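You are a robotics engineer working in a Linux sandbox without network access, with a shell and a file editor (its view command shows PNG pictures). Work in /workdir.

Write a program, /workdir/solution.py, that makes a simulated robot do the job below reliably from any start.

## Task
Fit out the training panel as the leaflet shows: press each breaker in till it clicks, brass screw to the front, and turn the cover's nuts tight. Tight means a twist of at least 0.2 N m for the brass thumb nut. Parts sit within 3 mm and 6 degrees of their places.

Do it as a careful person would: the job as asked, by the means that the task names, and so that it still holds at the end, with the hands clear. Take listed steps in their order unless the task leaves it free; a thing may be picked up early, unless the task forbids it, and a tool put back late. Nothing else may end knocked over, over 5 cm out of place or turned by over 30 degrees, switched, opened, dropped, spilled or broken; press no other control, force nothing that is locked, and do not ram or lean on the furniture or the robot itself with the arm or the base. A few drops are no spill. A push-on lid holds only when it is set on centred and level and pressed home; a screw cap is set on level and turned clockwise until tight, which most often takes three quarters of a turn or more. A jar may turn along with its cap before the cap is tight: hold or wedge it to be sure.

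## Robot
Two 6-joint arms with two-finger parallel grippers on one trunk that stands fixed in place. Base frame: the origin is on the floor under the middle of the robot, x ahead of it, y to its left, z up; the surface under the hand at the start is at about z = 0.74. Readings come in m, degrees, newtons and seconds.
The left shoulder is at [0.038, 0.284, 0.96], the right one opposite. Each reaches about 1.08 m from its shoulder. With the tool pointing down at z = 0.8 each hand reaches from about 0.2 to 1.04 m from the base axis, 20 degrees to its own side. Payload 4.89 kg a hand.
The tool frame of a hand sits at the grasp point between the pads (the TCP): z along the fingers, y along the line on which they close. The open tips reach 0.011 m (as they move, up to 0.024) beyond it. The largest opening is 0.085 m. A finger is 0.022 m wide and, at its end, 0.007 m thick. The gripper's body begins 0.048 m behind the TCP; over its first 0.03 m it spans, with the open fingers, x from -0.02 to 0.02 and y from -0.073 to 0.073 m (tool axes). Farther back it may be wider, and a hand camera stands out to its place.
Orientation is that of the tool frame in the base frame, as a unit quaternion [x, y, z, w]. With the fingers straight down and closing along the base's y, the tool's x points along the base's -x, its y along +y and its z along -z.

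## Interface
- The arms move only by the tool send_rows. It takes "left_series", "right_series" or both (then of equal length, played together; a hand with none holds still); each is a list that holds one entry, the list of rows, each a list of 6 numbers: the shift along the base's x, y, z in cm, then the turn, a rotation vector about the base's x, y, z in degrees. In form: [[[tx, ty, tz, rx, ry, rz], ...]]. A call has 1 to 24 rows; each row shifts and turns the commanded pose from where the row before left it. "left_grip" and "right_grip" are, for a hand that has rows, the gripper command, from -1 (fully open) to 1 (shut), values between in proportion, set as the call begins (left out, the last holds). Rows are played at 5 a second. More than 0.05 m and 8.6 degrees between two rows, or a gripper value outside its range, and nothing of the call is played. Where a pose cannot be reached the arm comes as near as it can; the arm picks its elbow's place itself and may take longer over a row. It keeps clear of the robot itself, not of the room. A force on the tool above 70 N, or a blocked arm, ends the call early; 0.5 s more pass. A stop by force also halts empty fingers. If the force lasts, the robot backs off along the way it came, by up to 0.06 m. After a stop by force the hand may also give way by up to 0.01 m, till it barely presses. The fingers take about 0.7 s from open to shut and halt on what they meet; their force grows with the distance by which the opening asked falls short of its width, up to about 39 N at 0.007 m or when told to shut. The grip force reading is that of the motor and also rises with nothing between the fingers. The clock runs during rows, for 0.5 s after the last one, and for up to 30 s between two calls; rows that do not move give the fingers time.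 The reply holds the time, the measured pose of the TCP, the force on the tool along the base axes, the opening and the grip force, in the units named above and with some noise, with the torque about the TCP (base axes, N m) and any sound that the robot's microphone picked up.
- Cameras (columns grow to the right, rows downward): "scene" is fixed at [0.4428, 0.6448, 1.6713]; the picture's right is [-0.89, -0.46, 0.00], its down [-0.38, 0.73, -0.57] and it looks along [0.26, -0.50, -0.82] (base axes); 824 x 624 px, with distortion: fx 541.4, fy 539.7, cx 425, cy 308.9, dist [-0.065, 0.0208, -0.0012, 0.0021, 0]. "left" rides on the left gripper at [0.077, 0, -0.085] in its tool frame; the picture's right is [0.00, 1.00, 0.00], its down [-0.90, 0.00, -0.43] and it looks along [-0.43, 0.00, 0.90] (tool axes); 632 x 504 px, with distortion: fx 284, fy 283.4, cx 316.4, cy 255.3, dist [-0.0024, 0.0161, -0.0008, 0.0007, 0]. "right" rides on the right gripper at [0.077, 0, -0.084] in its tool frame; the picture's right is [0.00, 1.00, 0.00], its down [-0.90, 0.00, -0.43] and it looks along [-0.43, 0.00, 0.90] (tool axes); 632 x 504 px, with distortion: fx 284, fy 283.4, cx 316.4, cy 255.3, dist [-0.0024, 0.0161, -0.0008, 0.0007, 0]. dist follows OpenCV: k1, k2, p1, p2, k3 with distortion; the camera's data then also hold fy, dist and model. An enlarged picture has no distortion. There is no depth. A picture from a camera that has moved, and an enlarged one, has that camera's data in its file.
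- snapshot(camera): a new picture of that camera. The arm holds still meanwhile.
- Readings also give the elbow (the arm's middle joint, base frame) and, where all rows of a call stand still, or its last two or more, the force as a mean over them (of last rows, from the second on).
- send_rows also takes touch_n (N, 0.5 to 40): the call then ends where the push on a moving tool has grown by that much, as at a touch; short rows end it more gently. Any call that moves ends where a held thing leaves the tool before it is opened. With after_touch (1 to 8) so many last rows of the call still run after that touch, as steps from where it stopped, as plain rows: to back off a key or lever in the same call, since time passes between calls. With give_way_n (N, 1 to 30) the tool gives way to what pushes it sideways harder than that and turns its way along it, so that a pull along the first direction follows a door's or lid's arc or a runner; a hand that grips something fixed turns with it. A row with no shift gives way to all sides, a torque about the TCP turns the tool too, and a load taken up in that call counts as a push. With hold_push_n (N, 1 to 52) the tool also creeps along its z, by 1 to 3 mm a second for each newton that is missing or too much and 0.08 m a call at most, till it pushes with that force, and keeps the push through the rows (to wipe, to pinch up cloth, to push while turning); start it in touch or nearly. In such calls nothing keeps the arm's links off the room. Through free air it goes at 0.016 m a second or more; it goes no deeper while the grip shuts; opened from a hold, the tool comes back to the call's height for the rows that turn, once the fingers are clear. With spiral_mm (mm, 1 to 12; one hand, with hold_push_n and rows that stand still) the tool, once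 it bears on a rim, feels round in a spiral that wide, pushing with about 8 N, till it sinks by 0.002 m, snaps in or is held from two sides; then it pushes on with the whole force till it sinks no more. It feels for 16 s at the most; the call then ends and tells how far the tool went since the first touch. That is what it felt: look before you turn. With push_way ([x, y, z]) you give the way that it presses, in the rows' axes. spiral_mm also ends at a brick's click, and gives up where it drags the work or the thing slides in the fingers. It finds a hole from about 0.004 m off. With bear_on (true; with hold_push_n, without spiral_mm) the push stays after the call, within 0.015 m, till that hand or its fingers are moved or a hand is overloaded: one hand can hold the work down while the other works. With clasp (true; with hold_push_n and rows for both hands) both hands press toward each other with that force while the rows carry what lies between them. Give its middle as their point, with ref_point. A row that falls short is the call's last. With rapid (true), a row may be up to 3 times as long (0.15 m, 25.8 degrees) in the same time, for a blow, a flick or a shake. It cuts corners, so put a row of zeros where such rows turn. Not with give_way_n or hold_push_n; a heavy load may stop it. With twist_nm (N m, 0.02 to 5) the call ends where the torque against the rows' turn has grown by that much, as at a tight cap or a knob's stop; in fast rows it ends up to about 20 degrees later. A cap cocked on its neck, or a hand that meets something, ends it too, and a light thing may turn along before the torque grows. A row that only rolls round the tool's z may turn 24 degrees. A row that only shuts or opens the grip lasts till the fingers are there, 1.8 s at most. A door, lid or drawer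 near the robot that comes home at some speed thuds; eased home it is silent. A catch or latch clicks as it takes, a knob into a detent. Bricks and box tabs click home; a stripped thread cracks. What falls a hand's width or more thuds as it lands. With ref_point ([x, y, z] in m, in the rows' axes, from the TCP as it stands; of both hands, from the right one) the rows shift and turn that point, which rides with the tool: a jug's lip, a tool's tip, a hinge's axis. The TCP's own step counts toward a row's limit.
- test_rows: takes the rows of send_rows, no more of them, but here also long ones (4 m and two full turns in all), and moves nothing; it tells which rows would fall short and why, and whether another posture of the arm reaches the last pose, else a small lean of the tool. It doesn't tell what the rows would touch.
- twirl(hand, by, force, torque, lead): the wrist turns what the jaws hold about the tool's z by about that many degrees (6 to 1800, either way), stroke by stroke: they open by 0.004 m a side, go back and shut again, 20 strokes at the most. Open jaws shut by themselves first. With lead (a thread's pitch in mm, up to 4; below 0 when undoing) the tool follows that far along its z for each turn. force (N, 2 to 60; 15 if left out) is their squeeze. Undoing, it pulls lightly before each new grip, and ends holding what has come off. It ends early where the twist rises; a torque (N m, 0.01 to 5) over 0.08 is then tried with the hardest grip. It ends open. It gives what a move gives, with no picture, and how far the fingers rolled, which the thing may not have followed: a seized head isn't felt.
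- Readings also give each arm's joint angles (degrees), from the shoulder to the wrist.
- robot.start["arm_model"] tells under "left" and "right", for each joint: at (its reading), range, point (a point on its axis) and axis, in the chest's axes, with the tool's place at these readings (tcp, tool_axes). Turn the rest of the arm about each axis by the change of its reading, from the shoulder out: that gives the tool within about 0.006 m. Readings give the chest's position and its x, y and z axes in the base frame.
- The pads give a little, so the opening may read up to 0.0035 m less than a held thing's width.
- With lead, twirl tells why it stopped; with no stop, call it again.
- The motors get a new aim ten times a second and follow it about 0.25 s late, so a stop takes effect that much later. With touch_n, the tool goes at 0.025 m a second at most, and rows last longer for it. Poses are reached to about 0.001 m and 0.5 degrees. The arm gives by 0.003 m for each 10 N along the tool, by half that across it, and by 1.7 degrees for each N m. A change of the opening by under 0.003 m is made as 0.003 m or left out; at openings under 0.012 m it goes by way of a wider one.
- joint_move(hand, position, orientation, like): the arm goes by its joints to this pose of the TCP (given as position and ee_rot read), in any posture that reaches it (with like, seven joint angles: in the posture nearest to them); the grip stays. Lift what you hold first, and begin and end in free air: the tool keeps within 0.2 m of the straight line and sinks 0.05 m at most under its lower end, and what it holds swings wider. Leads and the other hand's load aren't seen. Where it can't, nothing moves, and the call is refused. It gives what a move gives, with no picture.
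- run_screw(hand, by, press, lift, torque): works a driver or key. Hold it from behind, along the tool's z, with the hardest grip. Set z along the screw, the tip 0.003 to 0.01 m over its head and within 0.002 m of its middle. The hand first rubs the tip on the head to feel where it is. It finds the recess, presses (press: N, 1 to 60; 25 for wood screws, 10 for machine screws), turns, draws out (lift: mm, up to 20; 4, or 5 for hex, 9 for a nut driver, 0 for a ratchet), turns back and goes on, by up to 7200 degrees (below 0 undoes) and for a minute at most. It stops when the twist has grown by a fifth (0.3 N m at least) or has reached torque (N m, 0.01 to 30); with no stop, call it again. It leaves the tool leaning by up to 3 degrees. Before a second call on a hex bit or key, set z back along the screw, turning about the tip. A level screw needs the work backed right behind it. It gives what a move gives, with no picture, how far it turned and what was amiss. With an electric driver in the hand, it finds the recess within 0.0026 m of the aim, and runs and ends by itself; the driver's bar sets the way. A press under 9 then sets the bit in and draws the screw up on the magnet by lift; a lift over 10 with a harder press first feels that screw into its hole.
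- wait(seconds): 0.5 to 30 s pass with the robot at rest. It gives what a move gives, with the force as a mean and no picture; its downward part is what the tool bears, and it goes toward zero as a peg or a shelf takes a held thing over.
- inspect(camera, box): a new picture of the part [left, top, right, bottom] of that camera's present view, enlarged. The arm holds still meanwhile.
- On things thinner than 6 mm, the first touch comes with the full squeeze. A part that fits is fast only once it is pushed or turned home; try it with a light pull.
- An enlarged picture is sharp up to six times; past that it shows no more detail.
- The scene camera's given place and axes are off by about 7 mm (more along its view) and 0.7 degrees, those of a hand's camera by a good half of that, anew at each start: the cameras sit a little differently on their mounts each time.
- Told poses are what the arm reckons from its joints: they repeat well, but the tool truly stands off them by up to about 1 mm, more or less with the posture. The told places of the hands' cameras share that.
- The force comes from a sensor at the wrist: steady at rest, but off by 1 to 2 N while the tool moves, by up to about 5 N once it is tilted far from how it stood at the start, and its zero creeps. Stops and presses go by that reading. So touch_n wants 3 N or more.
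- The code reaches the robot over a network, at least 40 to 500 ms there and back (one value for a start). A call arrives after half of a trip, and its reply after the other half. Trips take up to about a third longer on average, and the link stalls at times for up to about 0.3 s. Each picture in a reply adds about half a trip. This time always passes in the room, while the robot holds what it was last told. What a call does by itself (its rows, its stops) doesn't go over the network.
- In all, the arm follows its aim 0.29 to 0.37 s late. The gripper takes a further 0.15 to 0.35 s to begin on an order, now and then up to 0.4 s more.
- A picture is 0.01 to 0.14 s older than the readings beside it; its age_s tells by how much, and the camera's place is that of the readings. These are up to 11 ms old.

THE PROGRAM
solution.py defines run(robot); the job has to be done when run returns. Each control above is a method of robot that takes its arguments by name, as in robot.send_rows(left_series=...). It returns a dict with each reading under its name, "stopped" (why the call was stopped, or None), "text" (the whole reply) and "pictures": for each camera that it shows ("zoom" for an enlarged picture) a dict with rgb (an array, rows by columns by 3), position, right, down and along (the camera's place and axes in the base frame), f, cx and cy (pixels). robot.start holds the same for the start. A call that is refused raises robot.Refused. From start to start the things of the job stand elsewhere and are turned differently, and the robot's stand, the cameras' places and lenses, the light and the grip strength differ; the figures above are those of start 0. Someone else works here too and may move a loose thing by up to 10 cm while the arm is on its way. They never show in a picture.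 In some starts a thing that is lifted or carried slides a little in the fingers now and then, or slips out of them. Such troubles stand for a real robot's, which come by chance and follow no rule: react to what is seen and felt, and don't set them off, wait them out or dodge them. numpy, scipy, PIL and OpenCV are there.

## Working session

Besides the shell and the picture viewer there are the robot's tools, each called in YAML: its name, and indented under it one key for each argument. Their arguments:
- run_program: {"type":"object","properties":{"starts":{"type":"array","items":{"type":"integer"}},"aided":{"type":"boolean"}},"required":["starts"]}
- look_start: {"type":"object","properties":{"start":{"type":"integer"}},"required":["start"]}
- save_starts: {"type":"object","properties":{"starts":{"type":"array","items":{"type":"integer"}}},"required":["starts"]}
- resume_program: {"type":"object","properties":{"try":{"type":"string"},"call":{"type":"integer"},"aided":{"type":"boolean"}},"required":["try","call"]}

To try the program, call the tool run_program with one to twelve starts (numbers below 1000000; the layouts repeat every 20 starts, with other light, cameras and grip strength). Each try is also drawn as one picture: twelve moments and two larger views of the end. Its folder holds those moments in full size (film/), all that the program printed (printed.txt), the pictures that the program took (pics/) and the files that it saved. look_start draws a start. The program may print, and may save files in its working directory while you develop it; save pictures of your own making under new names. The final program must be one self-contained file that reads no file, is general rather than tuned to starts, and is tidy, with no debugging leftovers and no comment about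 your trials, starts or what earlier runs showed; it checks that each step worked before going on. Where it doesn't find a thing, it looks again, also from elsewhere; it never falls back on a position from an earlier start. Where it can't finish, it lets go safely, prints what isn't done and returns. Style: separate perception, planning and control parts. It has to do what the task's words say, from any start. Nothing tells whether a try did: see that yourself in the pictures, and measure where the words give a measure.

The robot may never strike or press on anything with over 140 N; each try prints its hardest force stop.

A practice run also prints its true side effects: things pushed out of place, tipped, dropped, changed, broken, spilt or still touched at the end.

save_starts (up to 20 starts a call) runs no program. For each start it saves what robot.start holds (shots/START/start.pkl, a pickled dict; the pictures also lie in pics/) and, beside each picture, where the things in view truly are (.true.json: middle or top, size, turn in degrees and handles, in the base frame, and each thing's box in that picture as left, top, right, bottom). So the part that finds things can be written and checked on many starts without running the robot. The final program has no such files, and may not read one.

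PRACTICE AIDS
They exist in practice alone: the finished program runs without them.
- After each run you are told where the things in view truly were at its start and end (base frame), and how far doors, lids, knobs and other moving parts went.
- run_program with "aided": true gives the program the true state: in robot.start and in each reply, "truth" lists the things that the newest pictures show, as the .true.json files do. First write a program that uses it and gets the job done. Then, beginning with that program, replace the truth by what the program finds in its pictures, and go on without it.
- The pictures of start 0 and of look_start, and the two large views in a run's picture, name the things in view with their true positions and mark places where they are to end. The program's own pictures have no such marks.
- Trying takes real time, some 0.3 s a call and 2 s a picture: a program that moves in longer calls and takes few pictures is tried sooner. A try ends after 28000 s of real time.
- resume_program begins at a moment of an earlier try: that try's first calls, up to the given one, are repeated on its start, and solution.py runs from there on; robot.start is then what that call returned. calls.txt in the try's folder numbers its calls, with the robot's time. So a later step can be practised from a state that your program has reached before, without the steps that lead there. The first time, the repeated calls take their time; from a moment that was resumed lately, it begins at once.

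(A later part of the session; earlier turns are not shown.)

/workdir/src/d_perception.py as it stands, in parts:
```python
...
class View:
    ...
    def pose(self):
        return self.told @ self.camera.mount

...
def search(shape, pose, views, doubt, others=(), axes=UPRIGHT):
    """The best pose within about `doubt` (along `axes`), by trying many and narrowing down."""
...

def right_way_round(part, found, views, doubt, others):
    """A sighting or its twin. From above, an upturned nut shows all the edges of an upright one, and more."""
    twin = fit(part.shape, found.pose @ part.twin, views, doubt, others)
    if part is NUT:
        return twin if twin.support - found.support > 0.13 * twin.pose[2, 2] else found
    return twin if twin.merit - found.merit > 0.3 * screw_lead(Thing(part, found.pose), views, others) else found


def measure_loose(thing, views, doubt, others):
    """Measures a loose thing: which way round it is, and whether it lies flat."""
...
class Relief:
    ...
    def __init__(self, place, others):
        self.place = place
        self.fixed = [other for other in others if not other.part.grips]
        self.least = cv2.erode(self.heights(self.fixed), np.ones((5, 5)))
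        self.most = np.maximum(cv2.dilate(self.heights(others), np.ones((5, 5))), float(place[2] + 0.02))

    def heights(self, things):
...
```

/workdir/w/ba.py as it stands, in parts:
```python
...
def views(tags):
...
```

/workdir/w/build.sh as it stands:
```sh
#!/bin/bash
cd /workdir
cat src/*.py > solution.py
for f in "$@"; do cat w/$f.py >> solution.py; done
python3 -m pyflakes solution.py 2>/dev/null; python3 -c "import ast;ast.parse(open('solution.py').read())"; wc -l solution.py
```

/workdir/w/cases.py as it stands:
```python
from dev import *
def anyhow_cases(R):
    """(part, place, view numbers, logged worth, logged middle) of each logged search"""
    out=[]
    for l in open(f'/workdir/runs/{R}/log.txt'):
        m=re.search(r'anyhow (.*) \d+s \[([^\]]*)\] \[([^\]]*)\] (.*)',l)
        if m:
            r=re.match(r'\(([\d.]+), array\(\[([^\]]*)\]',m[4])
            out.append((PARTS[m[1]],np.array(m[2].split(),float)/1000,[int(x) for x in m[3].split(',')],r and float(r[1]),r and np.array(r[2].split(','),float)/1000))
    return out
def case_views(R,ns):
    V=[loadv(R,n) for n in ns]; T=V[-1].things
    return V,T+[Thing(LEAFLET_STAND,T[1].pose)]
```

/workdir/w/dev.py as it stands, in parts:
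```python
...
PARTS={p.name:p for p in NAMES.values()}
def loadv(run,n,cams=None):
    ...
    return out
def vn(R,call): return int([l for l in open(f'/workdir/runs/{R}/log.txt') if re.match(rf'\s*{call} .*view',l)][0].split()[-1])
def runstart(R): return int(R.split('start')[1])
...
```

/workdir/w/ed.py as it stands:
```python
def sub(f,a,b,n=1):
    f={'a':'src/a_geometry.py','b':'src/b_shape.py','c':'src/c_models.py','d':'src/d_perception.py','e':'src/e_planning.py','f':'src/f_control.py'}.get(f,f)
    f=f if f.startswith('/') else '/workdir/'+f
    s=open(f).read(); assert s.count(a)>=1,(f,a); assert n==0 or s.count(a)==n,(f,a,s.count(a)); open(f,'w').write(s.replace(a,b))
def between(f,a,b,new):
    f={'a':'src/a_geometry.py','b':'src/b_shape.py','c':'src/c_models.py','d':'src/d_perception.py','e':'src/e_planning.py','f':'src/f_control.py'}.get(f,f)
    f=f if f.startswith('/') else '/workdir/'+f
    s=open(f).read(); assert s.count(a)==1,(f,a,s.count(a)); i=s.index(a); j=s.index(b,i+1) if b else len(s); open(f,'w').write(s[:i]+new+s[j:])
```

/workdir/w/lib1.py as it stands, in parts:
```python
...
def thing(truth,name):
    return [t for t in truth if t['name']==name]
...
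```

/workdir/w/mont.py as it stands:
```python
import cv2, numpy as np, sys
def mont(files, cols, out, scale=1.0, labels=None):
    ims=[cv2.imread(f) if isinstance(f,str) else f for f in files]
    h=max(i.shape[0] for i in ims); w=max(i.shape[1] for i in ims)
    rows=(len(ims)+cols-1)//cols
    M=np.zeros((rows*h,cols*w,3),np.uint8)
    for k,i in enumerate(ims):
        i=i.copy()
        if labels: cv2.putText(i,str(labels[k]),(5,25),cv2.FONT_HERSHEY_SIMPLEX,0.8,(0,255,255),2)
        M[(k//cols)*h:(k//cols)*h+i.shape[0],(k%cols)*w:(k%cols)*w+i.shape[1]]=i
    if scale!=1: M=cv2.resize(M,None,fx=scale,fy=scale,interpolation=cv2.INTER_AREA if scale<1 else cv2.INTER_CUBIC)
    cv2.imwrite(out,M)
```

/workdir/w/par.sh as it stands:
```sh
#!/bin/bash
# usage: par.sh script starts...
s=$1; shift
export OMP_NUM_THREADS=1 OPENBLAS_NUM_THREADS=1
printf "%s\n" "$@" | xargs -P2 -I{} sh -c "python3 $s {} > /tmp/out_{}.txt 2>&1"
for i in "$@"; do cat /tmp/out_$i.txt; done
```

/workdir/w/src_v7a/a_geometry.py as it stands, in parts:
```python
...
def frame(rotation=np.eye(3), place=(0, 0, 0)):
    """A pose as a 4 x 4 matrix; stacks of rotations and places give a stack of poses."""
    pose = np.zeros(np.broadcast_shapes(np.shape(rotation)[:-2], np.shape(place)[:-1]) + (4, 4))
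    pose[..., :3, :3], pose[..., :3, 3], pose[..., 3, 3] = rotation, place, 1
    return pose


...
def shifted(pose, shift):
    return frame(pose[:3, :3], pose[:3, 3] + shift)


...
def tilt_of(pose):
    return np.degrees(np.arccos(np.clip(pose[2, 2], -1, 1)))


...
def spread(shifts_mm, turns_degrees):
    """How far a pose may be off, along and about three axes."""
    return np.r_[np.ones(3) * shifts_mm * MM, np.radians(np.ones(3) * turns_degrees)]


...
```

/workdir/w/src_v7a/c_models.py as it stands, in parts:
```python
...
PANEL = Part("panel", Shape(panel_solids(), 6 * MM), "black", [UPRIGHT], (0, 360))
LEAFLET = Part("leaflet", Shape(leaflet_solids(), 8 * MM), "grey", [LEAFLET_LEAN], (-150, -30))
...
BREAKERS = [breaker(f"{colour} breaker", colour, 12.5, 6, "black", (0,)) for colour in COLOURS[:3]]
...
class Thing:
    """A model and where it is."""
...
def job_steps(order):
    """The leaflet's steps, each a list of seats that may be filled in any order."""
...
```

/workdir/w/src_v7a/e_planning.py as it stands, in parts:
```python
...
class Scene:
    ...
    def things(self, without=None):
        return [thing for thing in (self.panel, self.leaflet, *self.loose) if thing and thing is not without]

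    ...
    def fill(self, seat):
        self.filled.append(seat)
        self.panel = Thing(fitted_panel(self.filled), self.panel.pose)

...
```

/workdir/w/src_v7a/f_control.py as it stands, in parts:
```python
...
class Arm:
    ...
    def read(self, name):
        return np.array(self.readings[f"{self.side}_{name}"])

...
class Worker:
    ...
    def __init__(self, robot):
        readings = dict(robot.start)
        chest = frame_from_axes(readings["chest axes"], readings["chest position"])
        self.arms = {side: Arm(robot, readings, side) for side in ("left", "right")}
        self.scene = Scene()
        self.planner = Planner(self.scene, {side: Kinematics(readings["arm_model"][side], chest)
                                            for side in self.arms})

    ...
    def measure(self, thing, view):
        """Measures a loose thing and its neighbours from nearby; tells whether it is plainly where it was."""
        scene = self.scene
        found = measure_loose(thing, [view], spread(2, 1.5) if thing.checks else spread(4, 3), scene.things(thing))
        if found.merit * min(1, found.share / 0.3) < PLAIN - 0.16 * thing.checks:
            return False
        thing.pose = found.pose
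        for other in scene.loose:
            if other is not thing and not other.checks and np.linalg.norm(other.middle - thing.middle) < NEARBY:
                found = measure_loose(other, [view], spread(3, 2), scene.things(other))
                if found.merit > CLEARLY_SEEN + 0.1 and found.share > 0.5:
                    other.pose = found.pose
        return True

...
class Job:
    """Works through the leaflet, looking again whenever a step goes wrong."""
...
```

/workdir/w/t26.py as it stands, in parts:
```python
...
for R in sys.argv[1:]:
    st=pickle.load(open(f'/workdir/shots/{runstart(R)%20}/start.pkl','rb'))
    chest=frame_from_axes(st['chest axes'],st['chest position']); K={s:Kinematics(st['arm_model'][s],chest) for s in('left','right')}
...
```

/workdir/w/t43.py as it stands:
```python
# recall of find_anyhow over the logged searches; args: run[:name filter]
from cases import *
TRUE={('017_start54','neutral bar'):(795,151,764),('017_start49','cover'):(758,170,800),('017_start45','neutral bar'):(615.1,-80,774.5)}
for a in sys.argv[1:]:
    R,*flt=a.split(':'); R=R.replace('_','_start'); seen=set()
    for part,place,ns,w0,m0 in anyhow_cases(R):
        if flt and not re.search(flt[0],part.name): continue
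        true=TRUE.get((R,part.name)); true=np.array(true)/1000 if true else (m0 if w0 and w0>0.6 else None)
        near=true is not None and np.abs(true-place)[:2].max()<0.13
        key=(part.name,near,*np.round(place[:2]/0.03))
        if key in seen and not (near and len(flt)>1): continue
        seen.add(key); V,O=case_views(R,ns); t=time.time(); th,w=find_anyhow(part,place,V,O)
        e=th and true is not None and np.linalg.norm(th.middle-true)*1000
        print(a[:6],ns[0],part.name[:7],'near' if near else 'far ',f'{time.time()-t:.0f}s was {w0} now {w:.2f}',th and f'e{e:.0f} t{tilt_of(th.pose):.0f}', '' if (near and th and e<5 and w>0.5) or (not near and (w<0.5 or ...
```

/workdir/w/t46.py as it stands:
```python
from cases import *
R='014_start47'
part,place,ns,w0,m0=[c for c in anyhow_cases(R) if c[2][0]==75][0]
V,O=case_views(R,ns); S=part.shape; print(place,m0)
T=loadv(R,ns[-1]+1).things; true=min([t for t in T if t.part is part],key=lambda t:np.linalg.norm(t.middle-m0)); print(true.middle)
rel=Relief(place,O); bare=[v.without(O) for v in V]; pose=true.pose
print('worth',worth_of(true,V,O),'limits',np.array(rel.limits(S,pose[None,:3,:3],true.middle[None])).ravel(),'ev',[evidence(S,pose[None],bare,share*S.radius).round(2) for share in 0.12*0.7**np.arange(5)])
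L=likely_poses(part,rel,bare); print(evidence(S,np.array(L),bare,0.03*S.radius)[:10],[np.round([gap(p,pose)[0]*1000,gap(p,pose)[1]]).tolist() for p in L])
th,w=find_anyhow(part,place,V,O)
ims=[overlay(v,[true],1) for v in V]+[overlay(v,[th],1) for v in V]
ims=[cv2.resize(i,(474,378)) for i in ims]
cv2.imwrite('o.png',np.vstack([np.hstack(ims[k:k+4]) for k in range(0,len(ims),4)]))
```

View /workdir/w/o.png

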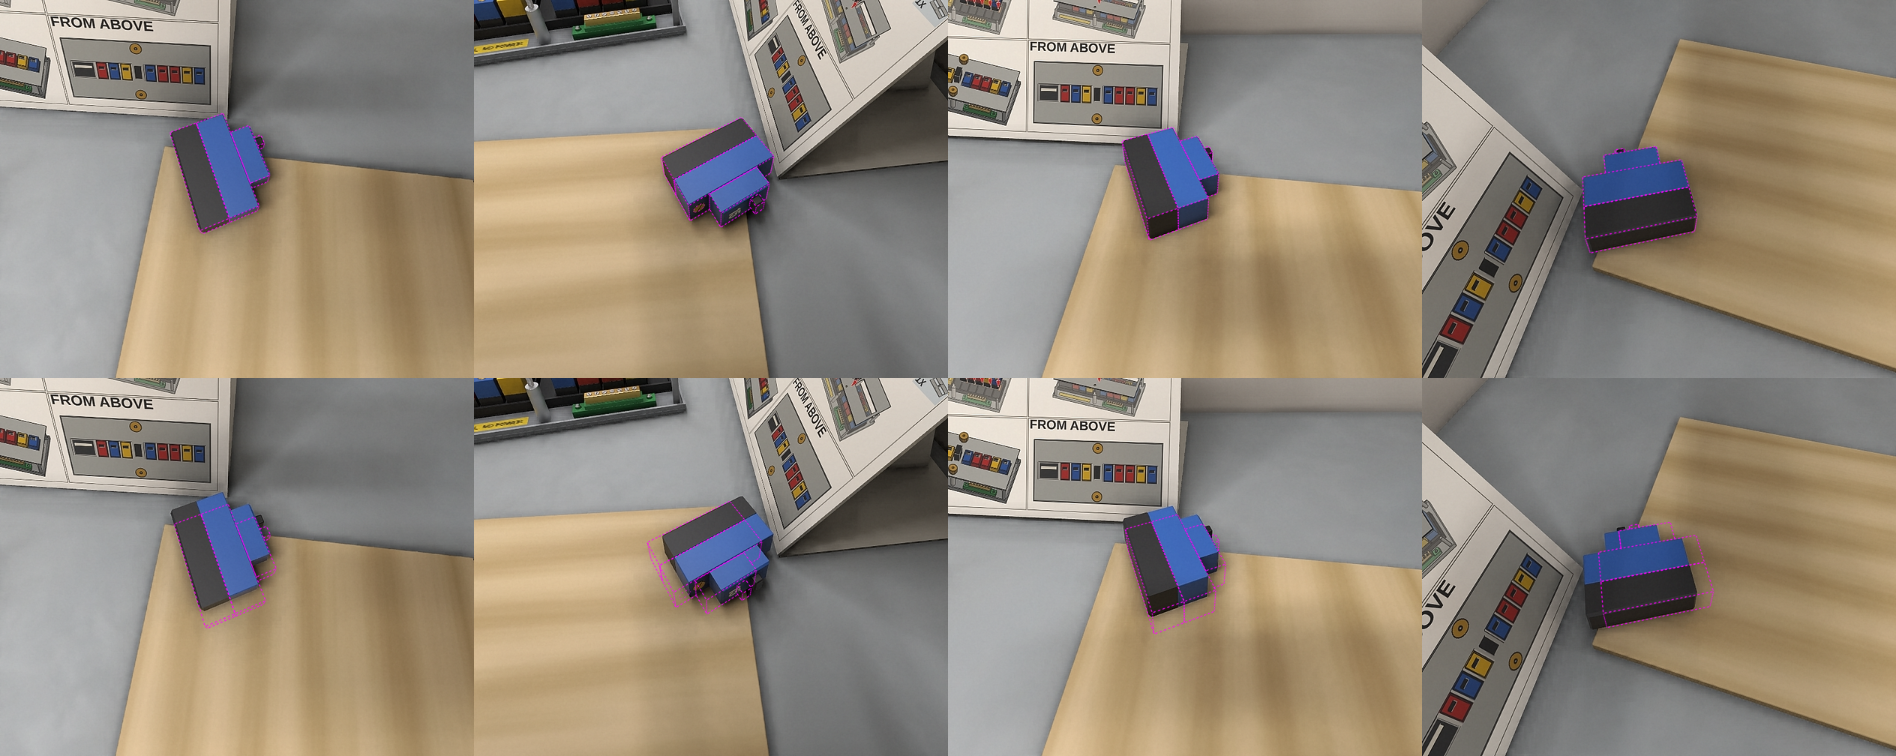

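```bash
cd /workdir/w && python3 - <<'EOF'
from ed import *
sub('d','''        self.least = cv2.erode(self.heights(self.fixed), np.ones((5, 5)))
''','''        self.least = cv2.erode(self.heights(thing for thing in self.fixed if tilt_of(thing.pose) < 5), np.ones((5, 5)))
''')
EOF
./par.sh t43.py 014_47 017_49:cover; grep -n -E "MOVE|MISHAP|FILLED|anyhow" ../runs/017_start46/log.txt | sed -n 1,70p | cut -c1-230
```

```text
014_47 71 blue br far  15s was 0.44 now 0.33 e0 t114 
014_47 75 blue br near 16s was 0.85 now 0.31 e11 t81 <<<<
017_49 118 cover near 15s was 0.27 now 0.80 e0 t26 
017_49 126 cover far  15s was 0.28 now 0.40 e17 t26 
017_49 130 cover near 17s was 0.15 now 0.80 e1 t26 
62:  48  107.8 MOVE ('left', 'neutral bar', array([666.7, 326.6, 761.9]), 'tilt', 0, 'grip', 10, 'lean', 0, 'seat', array([-82.,  62.,   8.]))
77:  59  158.4 MISHAP ('dropped on purpose',)
106:  87  200.9 anyhow neutral bar 22s [657.2 123.2 740.6] [31, 32, 33, 34] (0.73, array([595.5,  73.6, 747.8]), 'panel', array([-39.1, 134.8,   7.2]), 'tilt', 90)
114:  87  200.9 MOVE ('left', 'ground bar', array([699.9, 288.6, 761.6]), 'tilt', 0, 'grip', 10, 'lean', 0, 'seat', array([ 82., -62.,   8.]))
141: 105  263.9 FILLED ground bar
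142: 105  263.9 MOVE ('left', 'neutral bar', array([595.5,  73.6, 747.8]), 'tilt', 90, 'grip', 25.5, 'lean', 0, 'relay', array([560. , 147.5, 748.6]))
159: 119  300.9 MOVE ('left', 'neutral bar', array([560.7, 160.2, 748.8]), 'tilt', 90, 'grip', 82, 'lean', 30, 'relay', array([560. , 100. , 740.6]))
176: 133  332.7 MOVE ('right', 'neutral bar', array([560.3, 100.1, 753.7]), 'tilt', 0, 'grip', 10, 'lean', 0, 'seat', array([-82.,  62.,   8.]))
186: 141  351.0 MISHAP ('the fingers did not close on the neutral bar',)
214: 168  391.6 anyhow neutral bar 14s [560.3 100.2 740.6] [52, 53, 54, 55] (0.64, array([612.5, 183.7, 752.8]), 'panel', array([ 71.3, 151. ,  11.6]), 'tilt', 0)
221: 168  391.6 MOVE ('left', 'neutral bar', array([612.5, 183.7, 752.8]), 'tilt', 0, 'grip', 10, 'lean', 0, 'seat', array([-82.,  62.,   8.]))
248: 187  458.5 FILLED neutral bar
249: 187  458.5 MOVE ('right', 'main breaker', array([ 780.2, -202.2,  782.9]), 'tilt', 0, 'grip', 42, 'lean', 0, 'seat', array([-126. ,    0. ,    9.5]))
278: 207  503.1 FILLED main breaker
279: 207  503.1 MOVE ('right', 'red breaker', array([ 694.3, -365.3,  782.8]), 'tilt', 0, 'grip', 42, 'lean', 0, 'seat', array([-84. ,   0. ,   9.5]))
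309: 225  543.8 FILLED red breaker
310: 225  543.8 MOVE ('right', 'blue breaker', array([ 812.1, -333.6,  779.8]), 'tilt', 0, 'grip', 42, 'lean', 0, 'seat', array([-56. ,   0. ,   9.5]))
325: 235  568.6 MISHAP ('dropped on purpose',)
353: 262  609.9 anyhow blue breaker 20s [719.6  12.8 740.6] [77, 78, 79, 80] (0.75, array([735.8,  66.5, 773.8]), 'panel', array([-4.7, -1.3, 33.2]), 'tilt', 90)
359: 262  609.9 MOVE ('left', 'blue breaker', array([735.8,  66.5, 773.8]), 'tilt', 90, 'grip', 76, 'lean', 30, 'relay', array([560. , 100. , 740.6]))
377: 277  669.4 MOVE ('left', 'blue breaker', array([560.2, 100.1, 774. ]), 'tilt', 0, 'grip', 42, 'lean', 0, 'seat', array([-56. ,   0. ,   9.5]))
386: 285  684.7 MISHAP ('the blue breaker slipped from the grip',)
414: 311  723.0 anyhow blue breaker 20s [559.9  99.1 740.6] [92, 93, 94, 95] (0.7, array([599. ,  49.6, 751.6]), 'panel', array([-60.8, 124.6,  10.9]), 'tilt', 90)
420: 311  723.0 MOVE ('right', 'blue breaker', array([ 797.4, -278.3,  783.3]), 'tilt', 0, 'grip', 42, 'lean', 0, 'seat', array([-56. ,   0. ,   9.5]))
456: 337  806.4 FILLED blue breaker
457: 337  806.4 MOVE ('right', 'yellow breaker', array([ 682.6, -314.8,  783.7]), 'tilt', 0, 'grip', 42, 'lean', 0, 'seat', array([-28. ,   0. ,   9.5]))
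474: 348  829.4 MISHAP ('dropped on purpose',)
503: 376  875.0 anyhow yellow breaker 18s [718.7 -17.4 740.6] [110, 111, 112, 113] (0.85, array([788.5, -99.8, 770.6]), 'panel', array([-148.6, -100.1,   30. ]), 'tilt', 151)
509: 376  875.0 MOVE ('right', 'yellow breaker', array([788.5, -99.8, 770.6]), 'tilt', 151, 'grip', 42, 'lean', 9, 'relay', array([540. , -86. , 753.1]))
517: 382  918.3 MISHAP ('the right hand met something on its way',)
547: 411  965.4 anyhow yellow breaker 17s [787.1 -99.3 740.6] [123, 124, 125, 126] (0.82, array([787.6, -99.6, 771.2]), 'panel', array([-148.7,  -99.2,   30.5]), 'tilt', 152)
553: 411  965.4 MOVE ('right', 'yellow breaker', array([787.6, -99.6, 771.2]), 'tilt', 152, 'grip', 76, 'lean', 9, 'relay', array([540. , -86. , 753.1]))
558: 414 1003.6 MOVE ('right', 'yellow breaker', array([786.7, -99.6, 770.2]), 'tilt', 153, 'grip', 76, 'lean', 9, 'relay', array([540. , -86. , 753.1]))
562: 416 1005.8 MOVE ('right', 'yellow breaker', array([787. , -99.7, 770.3]), 'tilt', 153, 'grip', 76, 'lean', 9, 'relay', array([540. , -86. , 753.1]))
580: 431 1036.4 MOVE ('right', 'yellow breaker', array([ 825.5, -408.1,  757.4]), 'tilt', 90, 'grip', 42, 'lean', 30, 'relay', array([ 520. , -240. ,  740.6]))
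598: 445 1069.2 MOVE ('left', 'yellow breaker', array([ 519.4, -240.3,  772.4]), 'tilt', 1, 'grip', 42, 'lean', 1, 'seat', array([-28. ,   0. ,   9.5]))
625: 464 1111.7 FILLED yellow breaker
626: 464 1111.7 MOVE ('left', 'red breaker', array([ 659.4, -213.1,  783.3]), 'tilt', 0, 'grip', 42, 'lean', 0, 'seat', array([56. ,  0. ,  9.5]))
655: 484 1158.0 FILLED red breaker
656: 484 1158.0 MOVE ('right', 'blue breaker', array([ 724.8, -417.9,  760.5]), 'tilt', 90, 'grip', 42, 'lean', 45, 'relay', array([ 500. , -240. ,  740.6]))
677: 502 1205.2 MOVE ('left', 'blue breaker', array([ 500.3, -239.7,  774.8]), 'tilt', 0, 'grip', 42, 'lean', 0, 'seat', array([28. ,  0. ,  9.5]))
705: 522 1251.7 FILLED blue breaker
706: 522 1251.7 MOVE ('right', 'red breaker', array([ 671.7, -264.8,  781.7]), 'tilt', 0, 'grip', 25.0, 'lean', 0, 'relay', array([480. ,   0. , 740.6]))
725: 538 1286.6 MOVE ('left', 'red breaker', array([480.6,   0.7, 773.7]), 'tilt', 0, 'grip', 42, 'lean', 0, 'seat', array([84. ,  0. ,  9.5]))
753: 558 1329.8 FILLED red breaker
754: 558 1329.8 MOVE ('right', 'yellow breaker', array([ 540. , -120.5,  751.9]), 'tilt', 90, 'grip', 42, 'lean', 45, 'relay', array([580. , 160. , 740.6]))
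759: 561 1339.0 MOVE ('right', 'yellow breaker', array([ 540.3, -119.7,  751. ]), 'tilt', 90, 'grip', 42, 'lean', 45, 'relay', array([580. , 160. , 740.6]))
778: 577 1372.7 MOVE ('left', 'yellow breaker', array([580.3, 159.5, 775. ]), 'tilt', 0, 'grip', 42, 'lean', 0, 'seat', array([112. ,   0. ,   9.5]))
794: 589 1397.6 MISHAP ('dropped on purpose',)
823: 617 1440.7 anyhow yellow breaker 19s [662.  170.5 740.6] [165, 166, 167, 168] (0.71, array([671.6, 154.4, 764.9]), 'panel', array([60.5, 85.8, 24.1]), 'tilt', 73)
827: 617 1440.7 MOVE ('left', 'yellow breaker', array([671.6, 154.4, 764.9]), 'tilt', 73, 'grip', 42, 'lean', 32, 'relay', array([634. , 180. , 753.1]))
831: 619 1474.6 MOVE ('left', 'yellow breaker', array([671.6, 154. , 762.7]), 'tilt', 72, 'grip', 42, 'lean', 33, 'relay', array([634. , 180. , 753.1]))
839: 625 1484.9 MISHAP ('the fingers did not close on the yellow breaker',)
869: 654 1529.8 anyhow yellow breaker 20s [671.8 154.1 740.6] [179, 180, 181, 182] (0.73, array([661.1, 156.1, 761.2]), 'panel', array([59.1, 96.3, 20.4]), 'tilt', 73)
873: 654 1529.8 MOVE ('right', 'yellow breaker', array([661.1, 156.1, 761.2]), 'tilt', 73, 'grip', 42, 'lean', 13, 'relay', array([600. , 180. , 740.6]))
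882: 662 1578.3 MISHAP ('the yellow breaker slipped from the grip',)
908: 686 1616.3 anyhow yellow breaker 19s [660.  156.4 740.6] [191, 192, 193, 194] (0.68, array([665.9, 155.9, 762.5]), 'panel', array([60.3, 91.7, 21.6]), 'tilt', 70)
912: 686 1616.3 MOVE ('left', 'yellow breaker', array([665.9, 155.9, 762.5]), 'tilt', 70, 'grip', 42, 'lean', 25, 'relay', array([600. , 180. , 740.6]))
930: 701 1678.5 MOVE ('left', 'yellow breaker', array([600.4, 179.7, 774.5]), 'tilt', 0, 'grip', 42, 'lean', 0, 'seat', array([112. ,   0. ,   9.5]))
956: 719 1715.1 FILLED yellow breaker
957: 719 1715.1 MOVE ('right', 'blue breaker', array([598.6,  49.6, 751.5]), 'tilt', 90, 'grip', 42, 'lean', 15, 'relay', array([609.4, 177. , 753.1]))
962: 722 1724.7 MOVE ('right', 'blue breaker', array([598.5,  50.4, 749.6]), 'tilt', 90, 'grip', 42, 'lean', 30, 'relay', array([609.4, 143. , 753.1]))
971: 729 1735.4 MISHAP ('the fingers did not close on the blue breaker',)
999: 756 1777.2 anyhow blue breaker 19s [598.9  49.4 740.6] [211, 212, 213, 214] (0.79, array([599. ,  49. , 751.8]), 'panel', array([-61.6, 124.5,  11.2]), 'tilt', 90)
1002: 756 1777.2 MOVE ('right', 'blue breaker', array([599. ,  49. , 751.8]), 'tilt', 90, 'grip', 42, 'lean', 15, 'relay', array([609.4, 177. , 753.1]))
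1007: 759 1814.6 MOVE ('left', 'blue breaker', array([598.6,  48.9, 749.4]), 'tilt', 90, 'grip', 42, 'lean', 0, 'relay', array([550.6, 143. , 753.1]))
1026: 775 1855.8 MOVE ('left', 'blue breaker', array([579.7, 159.9, 751.8]), 'tilt', 90, 'grip', 42, 'lean', 45, 'relay', array([600. , 180. , 740.6]))
1043: 789 1888.4 MOVE ('left', 'blue breaker', array([600.5, 179.8, 774. ]), 'tilt', 0, 'grip', 42, 'lean', 0, 'seat', array([140. ,   0. ,   9.5]))
1071: 809 1926.4 FILLED blue breaker
1072: 809 1926.4 MOVE ('left', 'cover', array([775.1, 444.6, 774.4]), 'tilt', 0, 'grip', 34, 'lean', 0, 'seat', array([ 0. ,  0. , 55.2]))
```

```bash
cd /workdir/w && echo "print([(o.part.name,round(true.clearance([o],0.01),4)) for o in O])" >> t46.py && python3 t46.py
```

```text
[ 0.803 -0.298  0.741] [ 0.817 -0.293  0.761]
[ 0.817 -0.293  0.761]
worth 0.8498720599483415 limits [0.753 0.776] ev [array([0.39]), array([0.44]), array([0.47]), array([0.48]), array([0.48])]
[0.447 0.41  0.408 0.343 0.327 0.32  0.301 0.283 0.262 0.259] [[2.0, 6.0], [1.0, 177.0], [7.0, 11.0], [2.0, 168.0], [7.0, 173.0], [1.0, 17.0], [11.0, 168.0], [4.0, 15.0], [12.0, 20.0], [9.0, 153.0], [16.0, 14.0], [13.0, 177.0], [12.0, 20.0], [25.0, 32.0], [10.0, 3.0], [4.0, 23.0], [8.0, 31.0], [6.0, 174.0], [6.0, 164.0], [13.0, 13.0]]
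[('panel', 0.01), ('leaflet', np.float64(0.0021)), ('cover', 0.01), ('thumb nut', 0.01), ('thumb nut', 0.01), ('stand', np.float64(-0.0081))]
```

```bash
cd /workdir/w && python3 - <<'EOF'
from ed import *
sub('d','''        self.fixed = [other for other in others if not other.part.grips]
''','''        self.fixed = [other for other in others if other.part.name in (PANEL.name, LEAFLET.name)]
''')
EOF
./par.sh t43.py 014_47 017_45:neutral; grep -n -B9 -A2 "fingers did not close" ../runs/017_start46/log.txt | cut -c1-250; grep -n -B7 "met something" ../runs/017_start46/log.txt | cut -c1-250
```

```text
014_47 71 blue br far  18s was 0.44 now 0.77 e0 t90 <<<<
014_47 75 blue br near 18s was 0.85 now 0.86 e0 t90 
017_45 31 neutral near 22s was 0.47 now 0.77 e0 t0 
017_45 35 neutral far  15s was None now 0.38 e223 t58 
017_45 43 neutral far  15s was 0.76 now 0.76 e0 t0 
177- 134  337.6     l send_ 20 {} at [336.8 433.9 319.7] F [ 0.3 -0.1  0. ] w 85.3   
178- 135  341.9     r send_ 18 {'right_grip': 0.41} at [-24.9 177.9 125.5] F [-0.3 -0.7 -0.3] w 24.8   
179- 136  341.9   view 43
180- 136  341.9   locate neutral bar merit 0.73 share 1.00 moved [ 0.1 -0.  -1.6] [1.2 0.4 0.1]
181- 137  343.5     r send_ 3 {} at [-24.4 175.2 109.8] F [-0.1 -0.6  0.2] w 24.8   
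182- 138  346.6     r send_ 12 {'touch_n': 7} at [-23.  176.9  58.6] F [ 0.2 -0.8  0.1] w 24.8   
183- 139  347.7     r send_ 2 {} at [-23.9 175.9  59.5] F [-0.4 -0.6 -0.5] w 24.8   
184- 140  349.6     r send_ 6 {'touch_n': 7} at [-23.9 177.6  39.1] F [-0.2 -0.5  0. ] w 24.8   
185- 141  351.0     r send_ 1 {'right_grip': 1.0} at [-23.9 177.6  39.2] F [-0.1 -0.9  0.2] w 0.0   
186: 141  351.0 MISHAP ('the fingers did not close on the neutral bar',)
187- 142  352.3     r send_ 1 {'right_grip': 0.41} at [-23.9 177.6  39.2] F [ 0.2 -0.7  0.1] w 24.8   
188- 143  355.0     r send_ 10 {} at [-23.9 176.4 123.3] F [-0.2  0.  -0.6] w 24.8   
--
830- 619 1474.6   locate yellow breaker merit 0.78 share 1.00 moved [ 0.1 -0.3 -2.2] [-0.4 -1.   0.1]
831- 619 1474.6 MOVE ('left', 'yellow breaker', array([671.6, 154. , 762.7]), 'tilt', 72, 'grip', 42, 'lean', 33, 'relay', array([634. , 180. , 753.1]))
832- 620 1477.8     l send_ 2 {'left_grip': -0.34} at [ 59.  121.9 118.7] F [ 1.7  0.  -1.1] w 57.2   
833- 621 1477.8   view 170
834- 621 1477.8   locate yellow breaker merit 0.69 share 1.00 moved [0.1 0.1 0.3] [-0.1  0.   0.1]
835- 622 1479.5     l send_ 3 {} at [ 60.5 114.2 106.7] F [ 1.2  0.3 -0.9] w 57.2   
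836- 623 1482.5     l send_ 12 {'touch_n': 7} at [65.6 86.1 65.2] F [ 1.4  0.3 -1.2] w 57.2   
837- 624 1483.8     l send_ 6 {'touch_n': 7} at [65.9 83.7 61.3] F [ 1.1  0.  -0.5] w 57.2  stopped in row 3 (left hand): the force on the tool changed by as much as was asked; the commanded pose now lies on the row's line, as far along as th 
838- 625 1484.9     l send_ 5 {'touch_n': 7} at [66.7 82.9 60. ] F [1.2 0.  0.2] w 57.2  stopped in row 3 (left hand): the force on the tool changed by as much as was asked; the commanded pose now lies on the row's line, as far along as th 
839: 625 1484.9 MISHAP ('the fingers did not close on the yellow breaker',)
840- 626 1485.7     l send_ 1 {'left_grip': -0.34} at [66.5 83.2 60.5] F [1.4 0.3 0.2] w 57.2   
841- 627 1488.2     l send_ 9 {} at [ 59.1 121.4 117.8] F [ 2.   0.7 -1.3] w 57.2   
--
962- 722 1724.7 MOVE ('right', 'blue breaker', array([598.5,  50.4, 749.6]), 'tilt', 90, 'grip', 42, 'lean', 30, 'relay', array([609.4, 143. , 753.1]))
963- 723 1727.3     r send_ 3 {'right_grip': -0.34} at [-32.7 136.2 102.1] F [ 0.5 -1.5  0.5] w 57.2   
964- 724 1727.3   view 202
965- 724 1727.3   locate blue breaker merit 0.89 share 1.00 moved [ 0.2 -0.3  1.7] [ 3.4  0.5 -0.1]
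966- 725 1729.1     r send_ 3 {} at [-39.8 132.8  90.4] F [ 0.7 -1.3  0.7] w 57.2   
967- 726 1732.0     r send_ 11 {'touch_n': 7} at [-63.1 123.   47.2] F [ 0.4 -1.2  0.9] w 57.2   
968- 727 1733.1     r send_ 2 {} at [-63.9 123.7  48.6] F [ 0.5 -1.2  0.4] w 57.2   
969- 728 1734.3     r send_ 6 {'touch_n': 7} at [-65.3 123.5  46.6] F [ 0.6 -1.5  1.9] w 57.2  stopped in row 3 (right hand): the force on the tool changed by as much as was asked; the commanded pose now lies on the row's line, as far along as t 
970- 729 1735.4     r send_ 5 {'touch_n': 7} at [-65.3 123.4  46.6] F [ 0.9 -1.1  2.6] w 57.2  stopped in row 3 (right hand): the force on the tool changed by as much as was asked; the commanded pose now lies on the row's line, as far along as t 
971: 729 1735.4 MISHAP ('the fingers did not close on the blue breaker',)
972- 730 1736.3     r send_ 1 {'right_grip': -0.34} at [-65.3 123.4  46.7] F [ 0.7 -1.   1.5] w 57.2   
973- 731 1738.6     r send_ 8 {} at [-32.2 136.2 103.5] F [ 0.5 -1.4  0.5] w 57.2   
510- 377  910.5     r send_ 24 {'right_grip': -0.34} at [-115.5  -82.1  148.9] F [ 0.2 -0.5  0.6] w 57.2   
511- 378  913.2     r send_ 10 {'right_grip': -0.34} at [-134.2 -114.6  119.6] F [-0.4 -0.5  0.3] w 57.2   
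512- 379  913.2   view 114
513- 379  913.2   locate yellow breaker merit 0.80 share 0.96 moved [-1.4  0.5 -0. ] [ 0.6  1.7 -0.3]
514- 380  914.9     r send_ 3 {} at [-137.6 -112.8  103.5] F [-0.2 -0.5  0.5] w 57.2   
515- 381  917.2     r send_ 11 {'touch_n': 7} at [-141.4 -112.7   74. ] F [ 2.1 -1.3  0.1] w 57.2  stopped in row 9 (right hand): the force on the tool changed by as much as was asked; the commanded pose now lies on the row's line, as far along as t 
516- 382  918.3     r send_ 6 {'touch_n': 7} at [-141.7 -112.8   73.9] F [ 2.2 -0.9  0.9] w 57.2  stopped in row 3 (right hand): the force on the tool changed by as much as was asked; the commanded pose now lies on the row's line, as far along as t 
517: 382  918.3 MISHAP ('the right hand met something on its way',)
```

```bash
cd /workdir/w && python3 - <<'EOF'
from ed import *
sub('d','''def right_way_round(part''','''def kept_above(thing, height, eye):
    """One picture tells distance poorly: a thing that seems sunk into the table is drawn up along the line of sight."""
    sight = eye - thing.middle
    return shifted(thing.pose, sight / sight[2] * max(0, height - thing.bottom))


def right_way_round(part''')
sub('f','''        thing.pose = found.pose
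        for other in scene.loose:''','''        thing.pose = kept_above(Thing(thing.part, found.pose), scene.height, view.eye)
        for other in scene.loose:''')
EOF
cat > t47.py <<'EOF'
# single-view pick measurements: how high does the bottom come out?
from dev import *
for R in sys.argv[1:]:
    R=R.replace('_','_start'); L=open(f'/workdir/runs/{R}/log.txt').read().split('\n'); out=[]
    for i,l in enumerate(L):
        m=re.search(r"MOVE \('(\w+)', '([^']*)', array\(\[([^\]]*)\]\), 'tilt', (\d+), 'grip', ([\d.]+), 'lean', (\d+)",l)
        if not m: continue
        nxt=[x for x in L[i+1:i+12] if ' view ' in x]
        if not nxt: continue
        v=loadv(R,int(nxt[0].split()[-1])); mid=np.array(m[3].split(','),float)/1000
        T=[t for t in v.things if t.part.name==m[2]]
        if not T: continue
        th=min(T,key=lambda t:np.linalg.norm(t.middle-mid)); O=[t for t in v.things if t is not th]
        f=measure_loose(th,[v],spread(4,3),O); h=v.things[0].pose[2,3]
        out.append(f"{m[2][:4]}{m[1][0]} t{m[4]} l{m[6]} {(th.bottom-h)*1000:.1f}->{(Thing(th.part,f.pose).bottom-h)*1000:.1f}")
    print(R,' | '.join(out))
EOF
./par.sh t47.py 017_46 014_53 014_58 014_59
```

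```text
017_start46 neutl t0 l0 8.9->8.3 | groul t0 l0 8.5->9.1 | neutl t90 l0 -1.5->3.5 | neutl t90 l30 -0.7->-1.7 | neutr t0 l0 -0.2->-1.6 | neutl t0 l0 -0.9->-0.9 | mainr t0 l0 8.2->7.4 | red r t0 l0 8.0->7.2 | bluer t0 l0 5.2->7.3 | bluel t90 l30 20.7->20.7 | bluel t0 l0 -0.7->-2.0 | bluer t0 l0 8.7->7.9 | yellr t0 l0 8.9->6.2 | yellr t151 l9 -4.1->-2.1 | yellr t152 l9 -3.7->-4.8 | yellr t153 l9 -2.5->-4.7 | yellr t153 l9 -4.7->-4.8 | yellr t90 l30 4.1->7.0 | yelll t1 l1 -2.6->-2.4 | red l t0 l0 8.4->6.8 | bluer t90 l45 7.3->6.6 | bluel t0 l0 0.0->-2.1 | red r t0 l0 7.1->7.0 | red l t0 l0 -1.1->-2.0 | yellr t90 l45 -1.5->-2.2 | yellr t90 l45 -2.2->-1.9 | yelll t0 l0 0.3->-2.1 | yelll t73 l32 -1.2->-4.2 | yelll t72 l33 -4.2->-4.5 | yellr t73 l13 -1.7->-2.6 | yelll t70 l25 -2.1->-3.3 | yelll t0 l0 -0.3->-2.5 | bluer t90 l15 -1.6->-3.5 | bluer t90 l30 -3.5->-1.1 | bluer t90 l15 -1.2->-3.6 | bluel t90 l0 -3.6->-0.9 | bluel t90 l45 -1.4->-1.9 | bluel t0 l0 -0.5->-1.8 | covel t0 l0 17.1->17.3 | thuml t0 l0 9.9->8.9 | thuml t0 l0 5.8->7.5 | thuml t0 l0 57.8->58.2
014_start53 neutr t0 l0 -1.9->-0.7 | grour t0 l0 7.1->7.9 | mainr t0 l0 7.8->7.4 | mainr t0 l0 7.7->7.3 | red l t0 l0 4.6->6.4 | bluer t0 l0 8.7->7.6 | bluer t0 l0 8.7->6.9 | yellr t0 l0 9.0->6.8 | bluer t0 l0 8.4->6.7 | red r t0 l0 7.0->7.4 | red r t0 l0 8.0->7.4 | red r t0 l0 8.7->7.1 | yellr t0 l0 7.8->7.8 | bluer t90 l0 7.1->8.4 | bluer t90 l45 -1.5->-2.3 | bluel t90 l0 -0.9->-1.1 | bluel t90 l0 -1.1->-1.3 | bluer t90 l45 -1.9->-2.4 | bluer t0 l0 0.3->-1.4 | covel t0 l0 16.8->16.7 | thuml t0 l0 8.7->8.4 | thuml t0 l0 8.1->8.0
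014_start58 neutl t0 l0 9.3->8.7 | groul t0 l0 7.9->8.2 | mainr t0 l0 7.7->6.4 | red r t0 l0 6.6->6.7 | bluer t0 l0 6.5->6.9 | yellr t0 l0 6.3->6.9 | bluer t0 l0 5.9->7.1 | red l t0 l0 9.3->7.8 | red r t0 l0 7.4->6.7 | red r t0 l0 8.2->6.8 | red l t0 l0 -1.5->-1.5 | yellr t0 l0 6.1->5.7 | yelll t0 l0 -1.5->-2.1 | bluer t0 l0 5.7->6.1 | bluel t0 l0 -1.8->-1.4 | covel t0 l0 17.2->17.4 | thuml t0 l0 9.5->7.4 | thuml t0 l0 5.1->9.8
014_start59 neutl t0 l0 8.9->8.5 | groul t0 l0 9.0->8.8 | mainr t0 l0 7.1->6.3 | mainl t0 l0 -1.9->-2.5 | red l t0 l0 8.0->6.8 | bluer t0 l0 5.6->7.3 | yellr t0 l0 5.6->6.7 | bluer t0 l0 6.6->7.5 | red r t0 l0 6.9->7.7 | red r t0 l0 8.1->7.7 | yellr t0 l0 6.9->7.8 | bluer t0 l0 7.3->7.8 | covel t0 l0 17.7->17.3 | thuml t0 l0 8.9->7.9 | thuml t0 l0 8.4->7.9
```

```bash
cd /workdir/w && python3 - <<'EOF'
from ed import *
sub('f','kept_above(Thing(thing.part, found.pose), scene.height, view.eye)','kept_above(Thing(thing.part, found.pose), min(scene.height, thing.bottom), view.eye)')
EOF
sed -n 1,40p t23.py; (time ./par.sh t23.py 013_start40 014_start58 017_start54 017_start49) 2>&1 | cut -c1-260
```

```text
from dev import *
if __name__=='__main__':
  for R in sys.argv[1:]:
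    sc=Scene(); V,cams,sc.panel,sc.leaflet=prepared(R); tr=truth(runstart(R)); sc.table=Table(V,sc.panel.pose[2,3]); out=[]; t0=time.time()
    for part,n in STOCK:
        PER=np.ptp(part.yaws)
        F=detect(part,n+(part in(MAIN,NEUTRAL_BAR,GROUND_BAR,NUT,BREAKERS[2])),V,sc.open_table(0.015 if part is COVER else 0.006),sc.things()+[Thing(LEAFLET_STAND,sc.leaflet.pose)])
        T=[t for t in tr if NAMES[t['name']] is part]; txt=[]
        for th,w in F[:n]:
            sc.loose.append(th)
            t=min(T,key=lambda t:np.linalg.norm(t['centre']-th.middle))
            e=np.linalg.norm(t['centre']-th.middle)*1000; y=(yaw_of(th.pose)-t['yaw']+PER/2)%PER-PER/2
            bad=(e>6) or (t['tilt']<45 and abs(y)>4) or (abs(tilt_of(th.pose)-t['tilt'])>6)
            txt.append(f"{w*100:.0f}"+(f"[e{e:.0f} y{y:.0f} t{tilt_of(th.pose):.0f}/{t['tilt']}]" if bad else ''))
        out.append(part.name[:4]+' '+' '.join(txt)+(f'/{F[n][1]*100:.0f}' if len(F)>n else ''))
    pickle.dump([(t.part.name,t.pose) for t in sc.loose],open(f'k/{R}_things.pkl','wb'))
    print(R[:3],runstart(R),f'{time.time()-t0:.0f}s',' | '.join(out))
013 40 79s cove 90 | red  75 74 70 | blue 60 58 55 | yell 76 74/19 | main 70/13 | grou 70 | thum 87 87/42 | neut 75/22
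014 58 76s cove 93 | red  71 70 59 | blue 61 59 57 | yell 76 72 | main 64/29 | grou 79 | thum 92 91/18 | neut 71/21
017 54 76s cove 94 | red  67 65 58 | blue 63 60 61 | yell 76 74/16 | main 71/35 | grou 71 | thum 91 85/19 | neut 71/24
017 49 84s cove 90 | red  79 74 70 | blue 70 70 70 | yell 82 78 | main 69/20 | grou 55 | thum 86 83/13 | neut 63/31

real	3m28.356s
user	6m37.438s
sys	0m1.135s
```

```bash
cd /workdir && grep -n -B2 -A3 "DROP cover" runs/017_start49/log.txt | cut -c1-200; grep -n -B2 -A3 "DROP neutral" runs/017_start54/log.txt | cut -c1-200; head -5 runs/017_start49/calls.txt; ls runs/015_start56 runs/016_start0 | head -30; sed -n 1,30p w/probe_hand.py
```

```text
580- 416 1109.7     l send_ 15 {} at [-75.8   9.  184.9] F [-0.3  0.  -2.8] w 34.0   
581- 417 1111.4     l send_ 3 {} at [-75.9   9.4 184.7] F [ 0.1 -0.2 -2.7] w 34.0   
582: 417 1111.4 DROP cover 77
583- 418 1113.2     l send_ 1 {'left_grip': 0.11} at [-75.9   9.4 184.8] F [-0.3 -0.4  0.4] w 38.4   
584- 418 1113.2 MISHAP ('dropped on purpose',)
585- 419 1114.8     l send_ 1 {'left_grip': -0.08} at [-75.9   9.4 184.7] F [ 0.1 -0.4  0.3] w 46.4   
74-  57  167.8     l send_ 15 {} at [-87.7  60.1 158.1] F [ 0.4  1.4 -0.5] w 9.9   
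75-  58  169.3     l send_ 3 {} at [-88.1  60.5 158.5] F [ 0.2  1.2 -0.9] w 9.9   
76:  58  169.3 DROP neutral bar 6
77-  59  171.2     l send_ 1 {'left_grip': 0.67} at [-88.1  60.6 158.5] F [-0.1  1.   0.3] w 13.9 ['thud']  
78-  59  171.2 MISHAP ('dropped on purpose',)
79-  60  172.7     l send_ 1 {'left_grip': 0.48} at [-88.1  60.6 158.5] F [ 0.2  0.7 -0.2] w 22.1   
1 3.0 s send_rows
2 5.0 s send_rows
3 5.4 s inspect
4 8.2 s send_rows
5 8.6 s inspect
runs/015_start56:
calls.txt
film
film.png
hand.pkl
pics
printed.txt
solution.py

runs/016_start0:
calls.txt
film
film.png
hand.pkl
pics
printed.txt
solution.py


def run(robot):
    import pickle
    w = Worker(robot); L, R = w.arms['left'], w.arms['right']; out = []
    w.park(L); w.park(R); p = robot.start['pictures']['scene']
    cam = frame_from_axes([p[a] for a in ('right', 'down', 'along')], p['position'])
    for k, (roll, op) in enumerate(((90, 57), (135, 57), (180, 57), (-135, 57), (-90, 57), (-90, 20), (180, 20), (135, 20))):
        rot = turn(EZ, 10) @ turn(EY, 100) @ turn(EZ, roll + 180)
        goal = frame(rot, (0.80, -0.02, 1.1))
        try:
            w._drive(R, goal, op)
            q = carry(inverse(cam), carry(R.pose, (0, 0, -0.09))); u, v = q[:2] / q[2] * p['f'] + (p['cx'], p['cy']); h = 0.17 / q[2] * p['f']
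            z = robot.inspect(camera='scene', box=[int(u - h), int(v - h * .75), int(u + h), int(v + h * .75)])['pictures']['zoom']
            out.append((dict(z), R.pose, R.opening)); print(k, 'ok')
        except Mishap as m:
            print(k, m)
    pickle.dump(out, open('hand.pkl', 'wb'))
```

```bash
cd /workdir/w && cat > mkresume.py <<'EOF'
# usage: mkresume.py 017_49 call strayname -> w/resume.py : scene state as it was at that call
from dev import *
import base64
R=sys.argv[1].replace('_','_start'); call=int(sys.argv[2]); views=[]
for l in open(f'/workdir/runs/{R}/log.txt'):
    if ' view ' in l and int(l.split()[0])<=call: views.append(int(l.split()[-1]))
ds=[pickle.load(open(f'/workdir/runs/{R}/v{n}.pkl','rb')) for n in views]; d=ds[-1]
after=pickle.load(open(f'/workdir/runs/{R}/v{views[-1]+1}.pkl','rb'))
cams={s:[(x['mount'],x['colour']) for x in ds if x['side']==s][-1] for s in ('left','right')}
st=pickle.load(open(f'/workdir/shots/{runstart(R)%20}/start.pkl','rb'))
state=dict(cams=cams,things=after['things'][:2],filled=after['filled'],arm_model=st['arm_model'],stray=(sys.argv[3],np.array(sys.argv[4].split(','),float)) if len(sys.argv)>3 else None)
open('resume.py','w').write(f'''

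import base64 as _b64, pickle as _pkl
def run(robot):
    S = _pkl.loads(_b64.b64decode({base64.b64encode(pickle.dumps(state))!r}))
    print('arm_model' in robot.start)
    if 'arm_model' not in robot.start: robot.start['arm_model'] = S['arm_model']
    job = Job(robot); sc = job.scene; R, B, Y = BREAKERS
    job.steps = job_steps([R, B, Y, B, R, R, Y, B])
    for side, (m, c) in S['cams'].items(): job.worker.arms[side].camera.mount, job.worker.arms[side].camera.table_colour = m, c
    sc.panel = Thing(PANEL, S['things'][0][1]); sc.leaflet = Thing(LEAFLET, S['things'][1][1])
    for name, place in S['filled']: sc.fill([q for q in sum(job.steps, []) if np.allclose(q.place, place)][0])
    if S['stray']:
        part = [p for p in PARTS if p.name == S['stray'][0]][0]; sc.strays.append(Thing(part, frame(place=S['stray'][1])))
    job.run()
''')
EOF
python3 mkresume.py 017_49 420 cover 0.68,0.16,0.88 && sed -n 583,590p ../runs/017_start49/log.txt | cut -c1-150; sed -n 416,422p ../runs/017_start49/calls.txt; ./build.sh debug resume
```

```text
 418 1113.2     l send_ 1 {'left_grip': 0.11} at [-75.9   9.4 184.8] F [-0.3 -0.4  0.4] w 38.4   
 418 1113.2 MISHAP ('dropped on purpose',)
 419 1114.8     l send_ 1 {'left_grip': -0.08} at [-75.9   9.4 184.7] F [ 0.1 -0.4  0.3] w 46.4   
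 420 1117.9     l send_ 10 {} at [-75.9   9.3 269. ] F [ 0.2 -0.2  0.4] w 46.4   
 421 1121.6     l send_ 13 {} at [-426.2 -264.7  320.8] F [-0.4 -0.6  0.1] w 46.4   
 422 1123.8     r send_ 6 {'right_grip': -1.0} at [ 447.9 -118.1  350.1] F [-0.6 -0.4  0.3] w 85.3   
 423 1123.8   view 110
 424 1127.0     r send_ 8 {'right_grip': -1.0} at [438.6 131.5 350.3] F [-0.2  0.3  0.1] w 85.3   
416 1109.7 s send_rows
417 1111.4 s send_rows
418 1113.2 s send_rows
419 1114.8 s send_rows
420 1117.9 s send_rows
421 1121.6 s send_rows
422 1123.8 s send_rows
2054 solution.py
```

resume_program:
  try: "017_start49"
  call: 420

```text
start 49: the program ran to its end; ended at 1690 s after 87 calls; force stops 0; side effects: none; picture: runs/018_start49/film.png
truly, at the start (base frame, m): training panel middle [0.668, 0.083, 0.776], turned -93.0 degrees; neutral bar middle [0.65, 0.332, 0.762], turned 0.0 degrees; ground bar middle [0.65, 0.288, 0.762], turned 0.0 degrees; panel cover middle [0.725, 0.444, 0.774], turned 0.0 degrees; main breaker middle [0.756, -0.189, 0.783], turned -92.0 degrees; twenty amp breaker middle [0.635, -0.221, 0.783], turned -92.0 degrees; fifteen amp breaker middle [0.752, -0.323, 0.783], turned -92.0 degrees; ground fault breaker middle [0.75, -0.379, 0.783], turned -92.0 degrees; fifteen amp breaker middle [0.754, -0.267, 0.783], turned -92.0 degrees; twenty amp breaker middle [0.632, -0.325, 0.783], turned -92.0 degrees; twenty amp breaker middle [0.62, -0.149, 0.761], turned 95.0 degrees; ground fault breaker middle [0.633, -0.273, 0.783], turned -92.0 degrees; fifteen amp breaker middle [0.63, -0.377, 0.783], turned -92.0 degrees; brass thumb nut middle [0.76, 0.31, 0.759], turned -90.0 degrees; brass thumb nut middle [0.83, 0.31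, 0.759], turned -90.0 degrees; breaker board middle [0.695, -0.275, 0.744], turned -92.0 degrees
truly, at the end (base frame, m): training panel middle [0.667, 0.083, 0.776], turned -93.0 degrees; neutral bar middle [0.733, 0.162, 0.761], turned -93.0 degrees; ground bar middle [0.602, 0.004, 0.761], turned -93.0 degrees; panel cover middle [0.668, 0.083, 0.812], turned -93.0 degrees; main breaker middle [0.673, 0.209, 0.784], turned -93.0 degrees; twenty amp breaker middle [0.671, 0.167, 0.784], turned -93.0 degrees; fifteen amp breaker middle [0.666, 0.055, 0.784], turned -92.0 degrees; ground fault breaker middle [0.662, -0.029, 0.784], turned -93.0 degrees; fifteen amp breaker middle [0.67, 0.139, 0.784], turned -92.0 degrees; twenty amp breaker middle [0.665, 0.027, 0.784], turned -92.0 degrees; twenty amp breaker middle [0.664, -0.001, 0.784], turned -93.0 degrees; ground fault breaker middle [0.669, 0.111, 0.784], turned -93.0 degrees; fifteen amp breaker middle [0.661, -0.057, 0.784], turned -92.0 degrees; brass thumb nut middle [0.729, 0.08, 0.809], turned -140.0 degrees; brass thumb nut middle [0.606, 0.086, 0.809], turned -98.0 degrees
True
The panel is fitted out.
```

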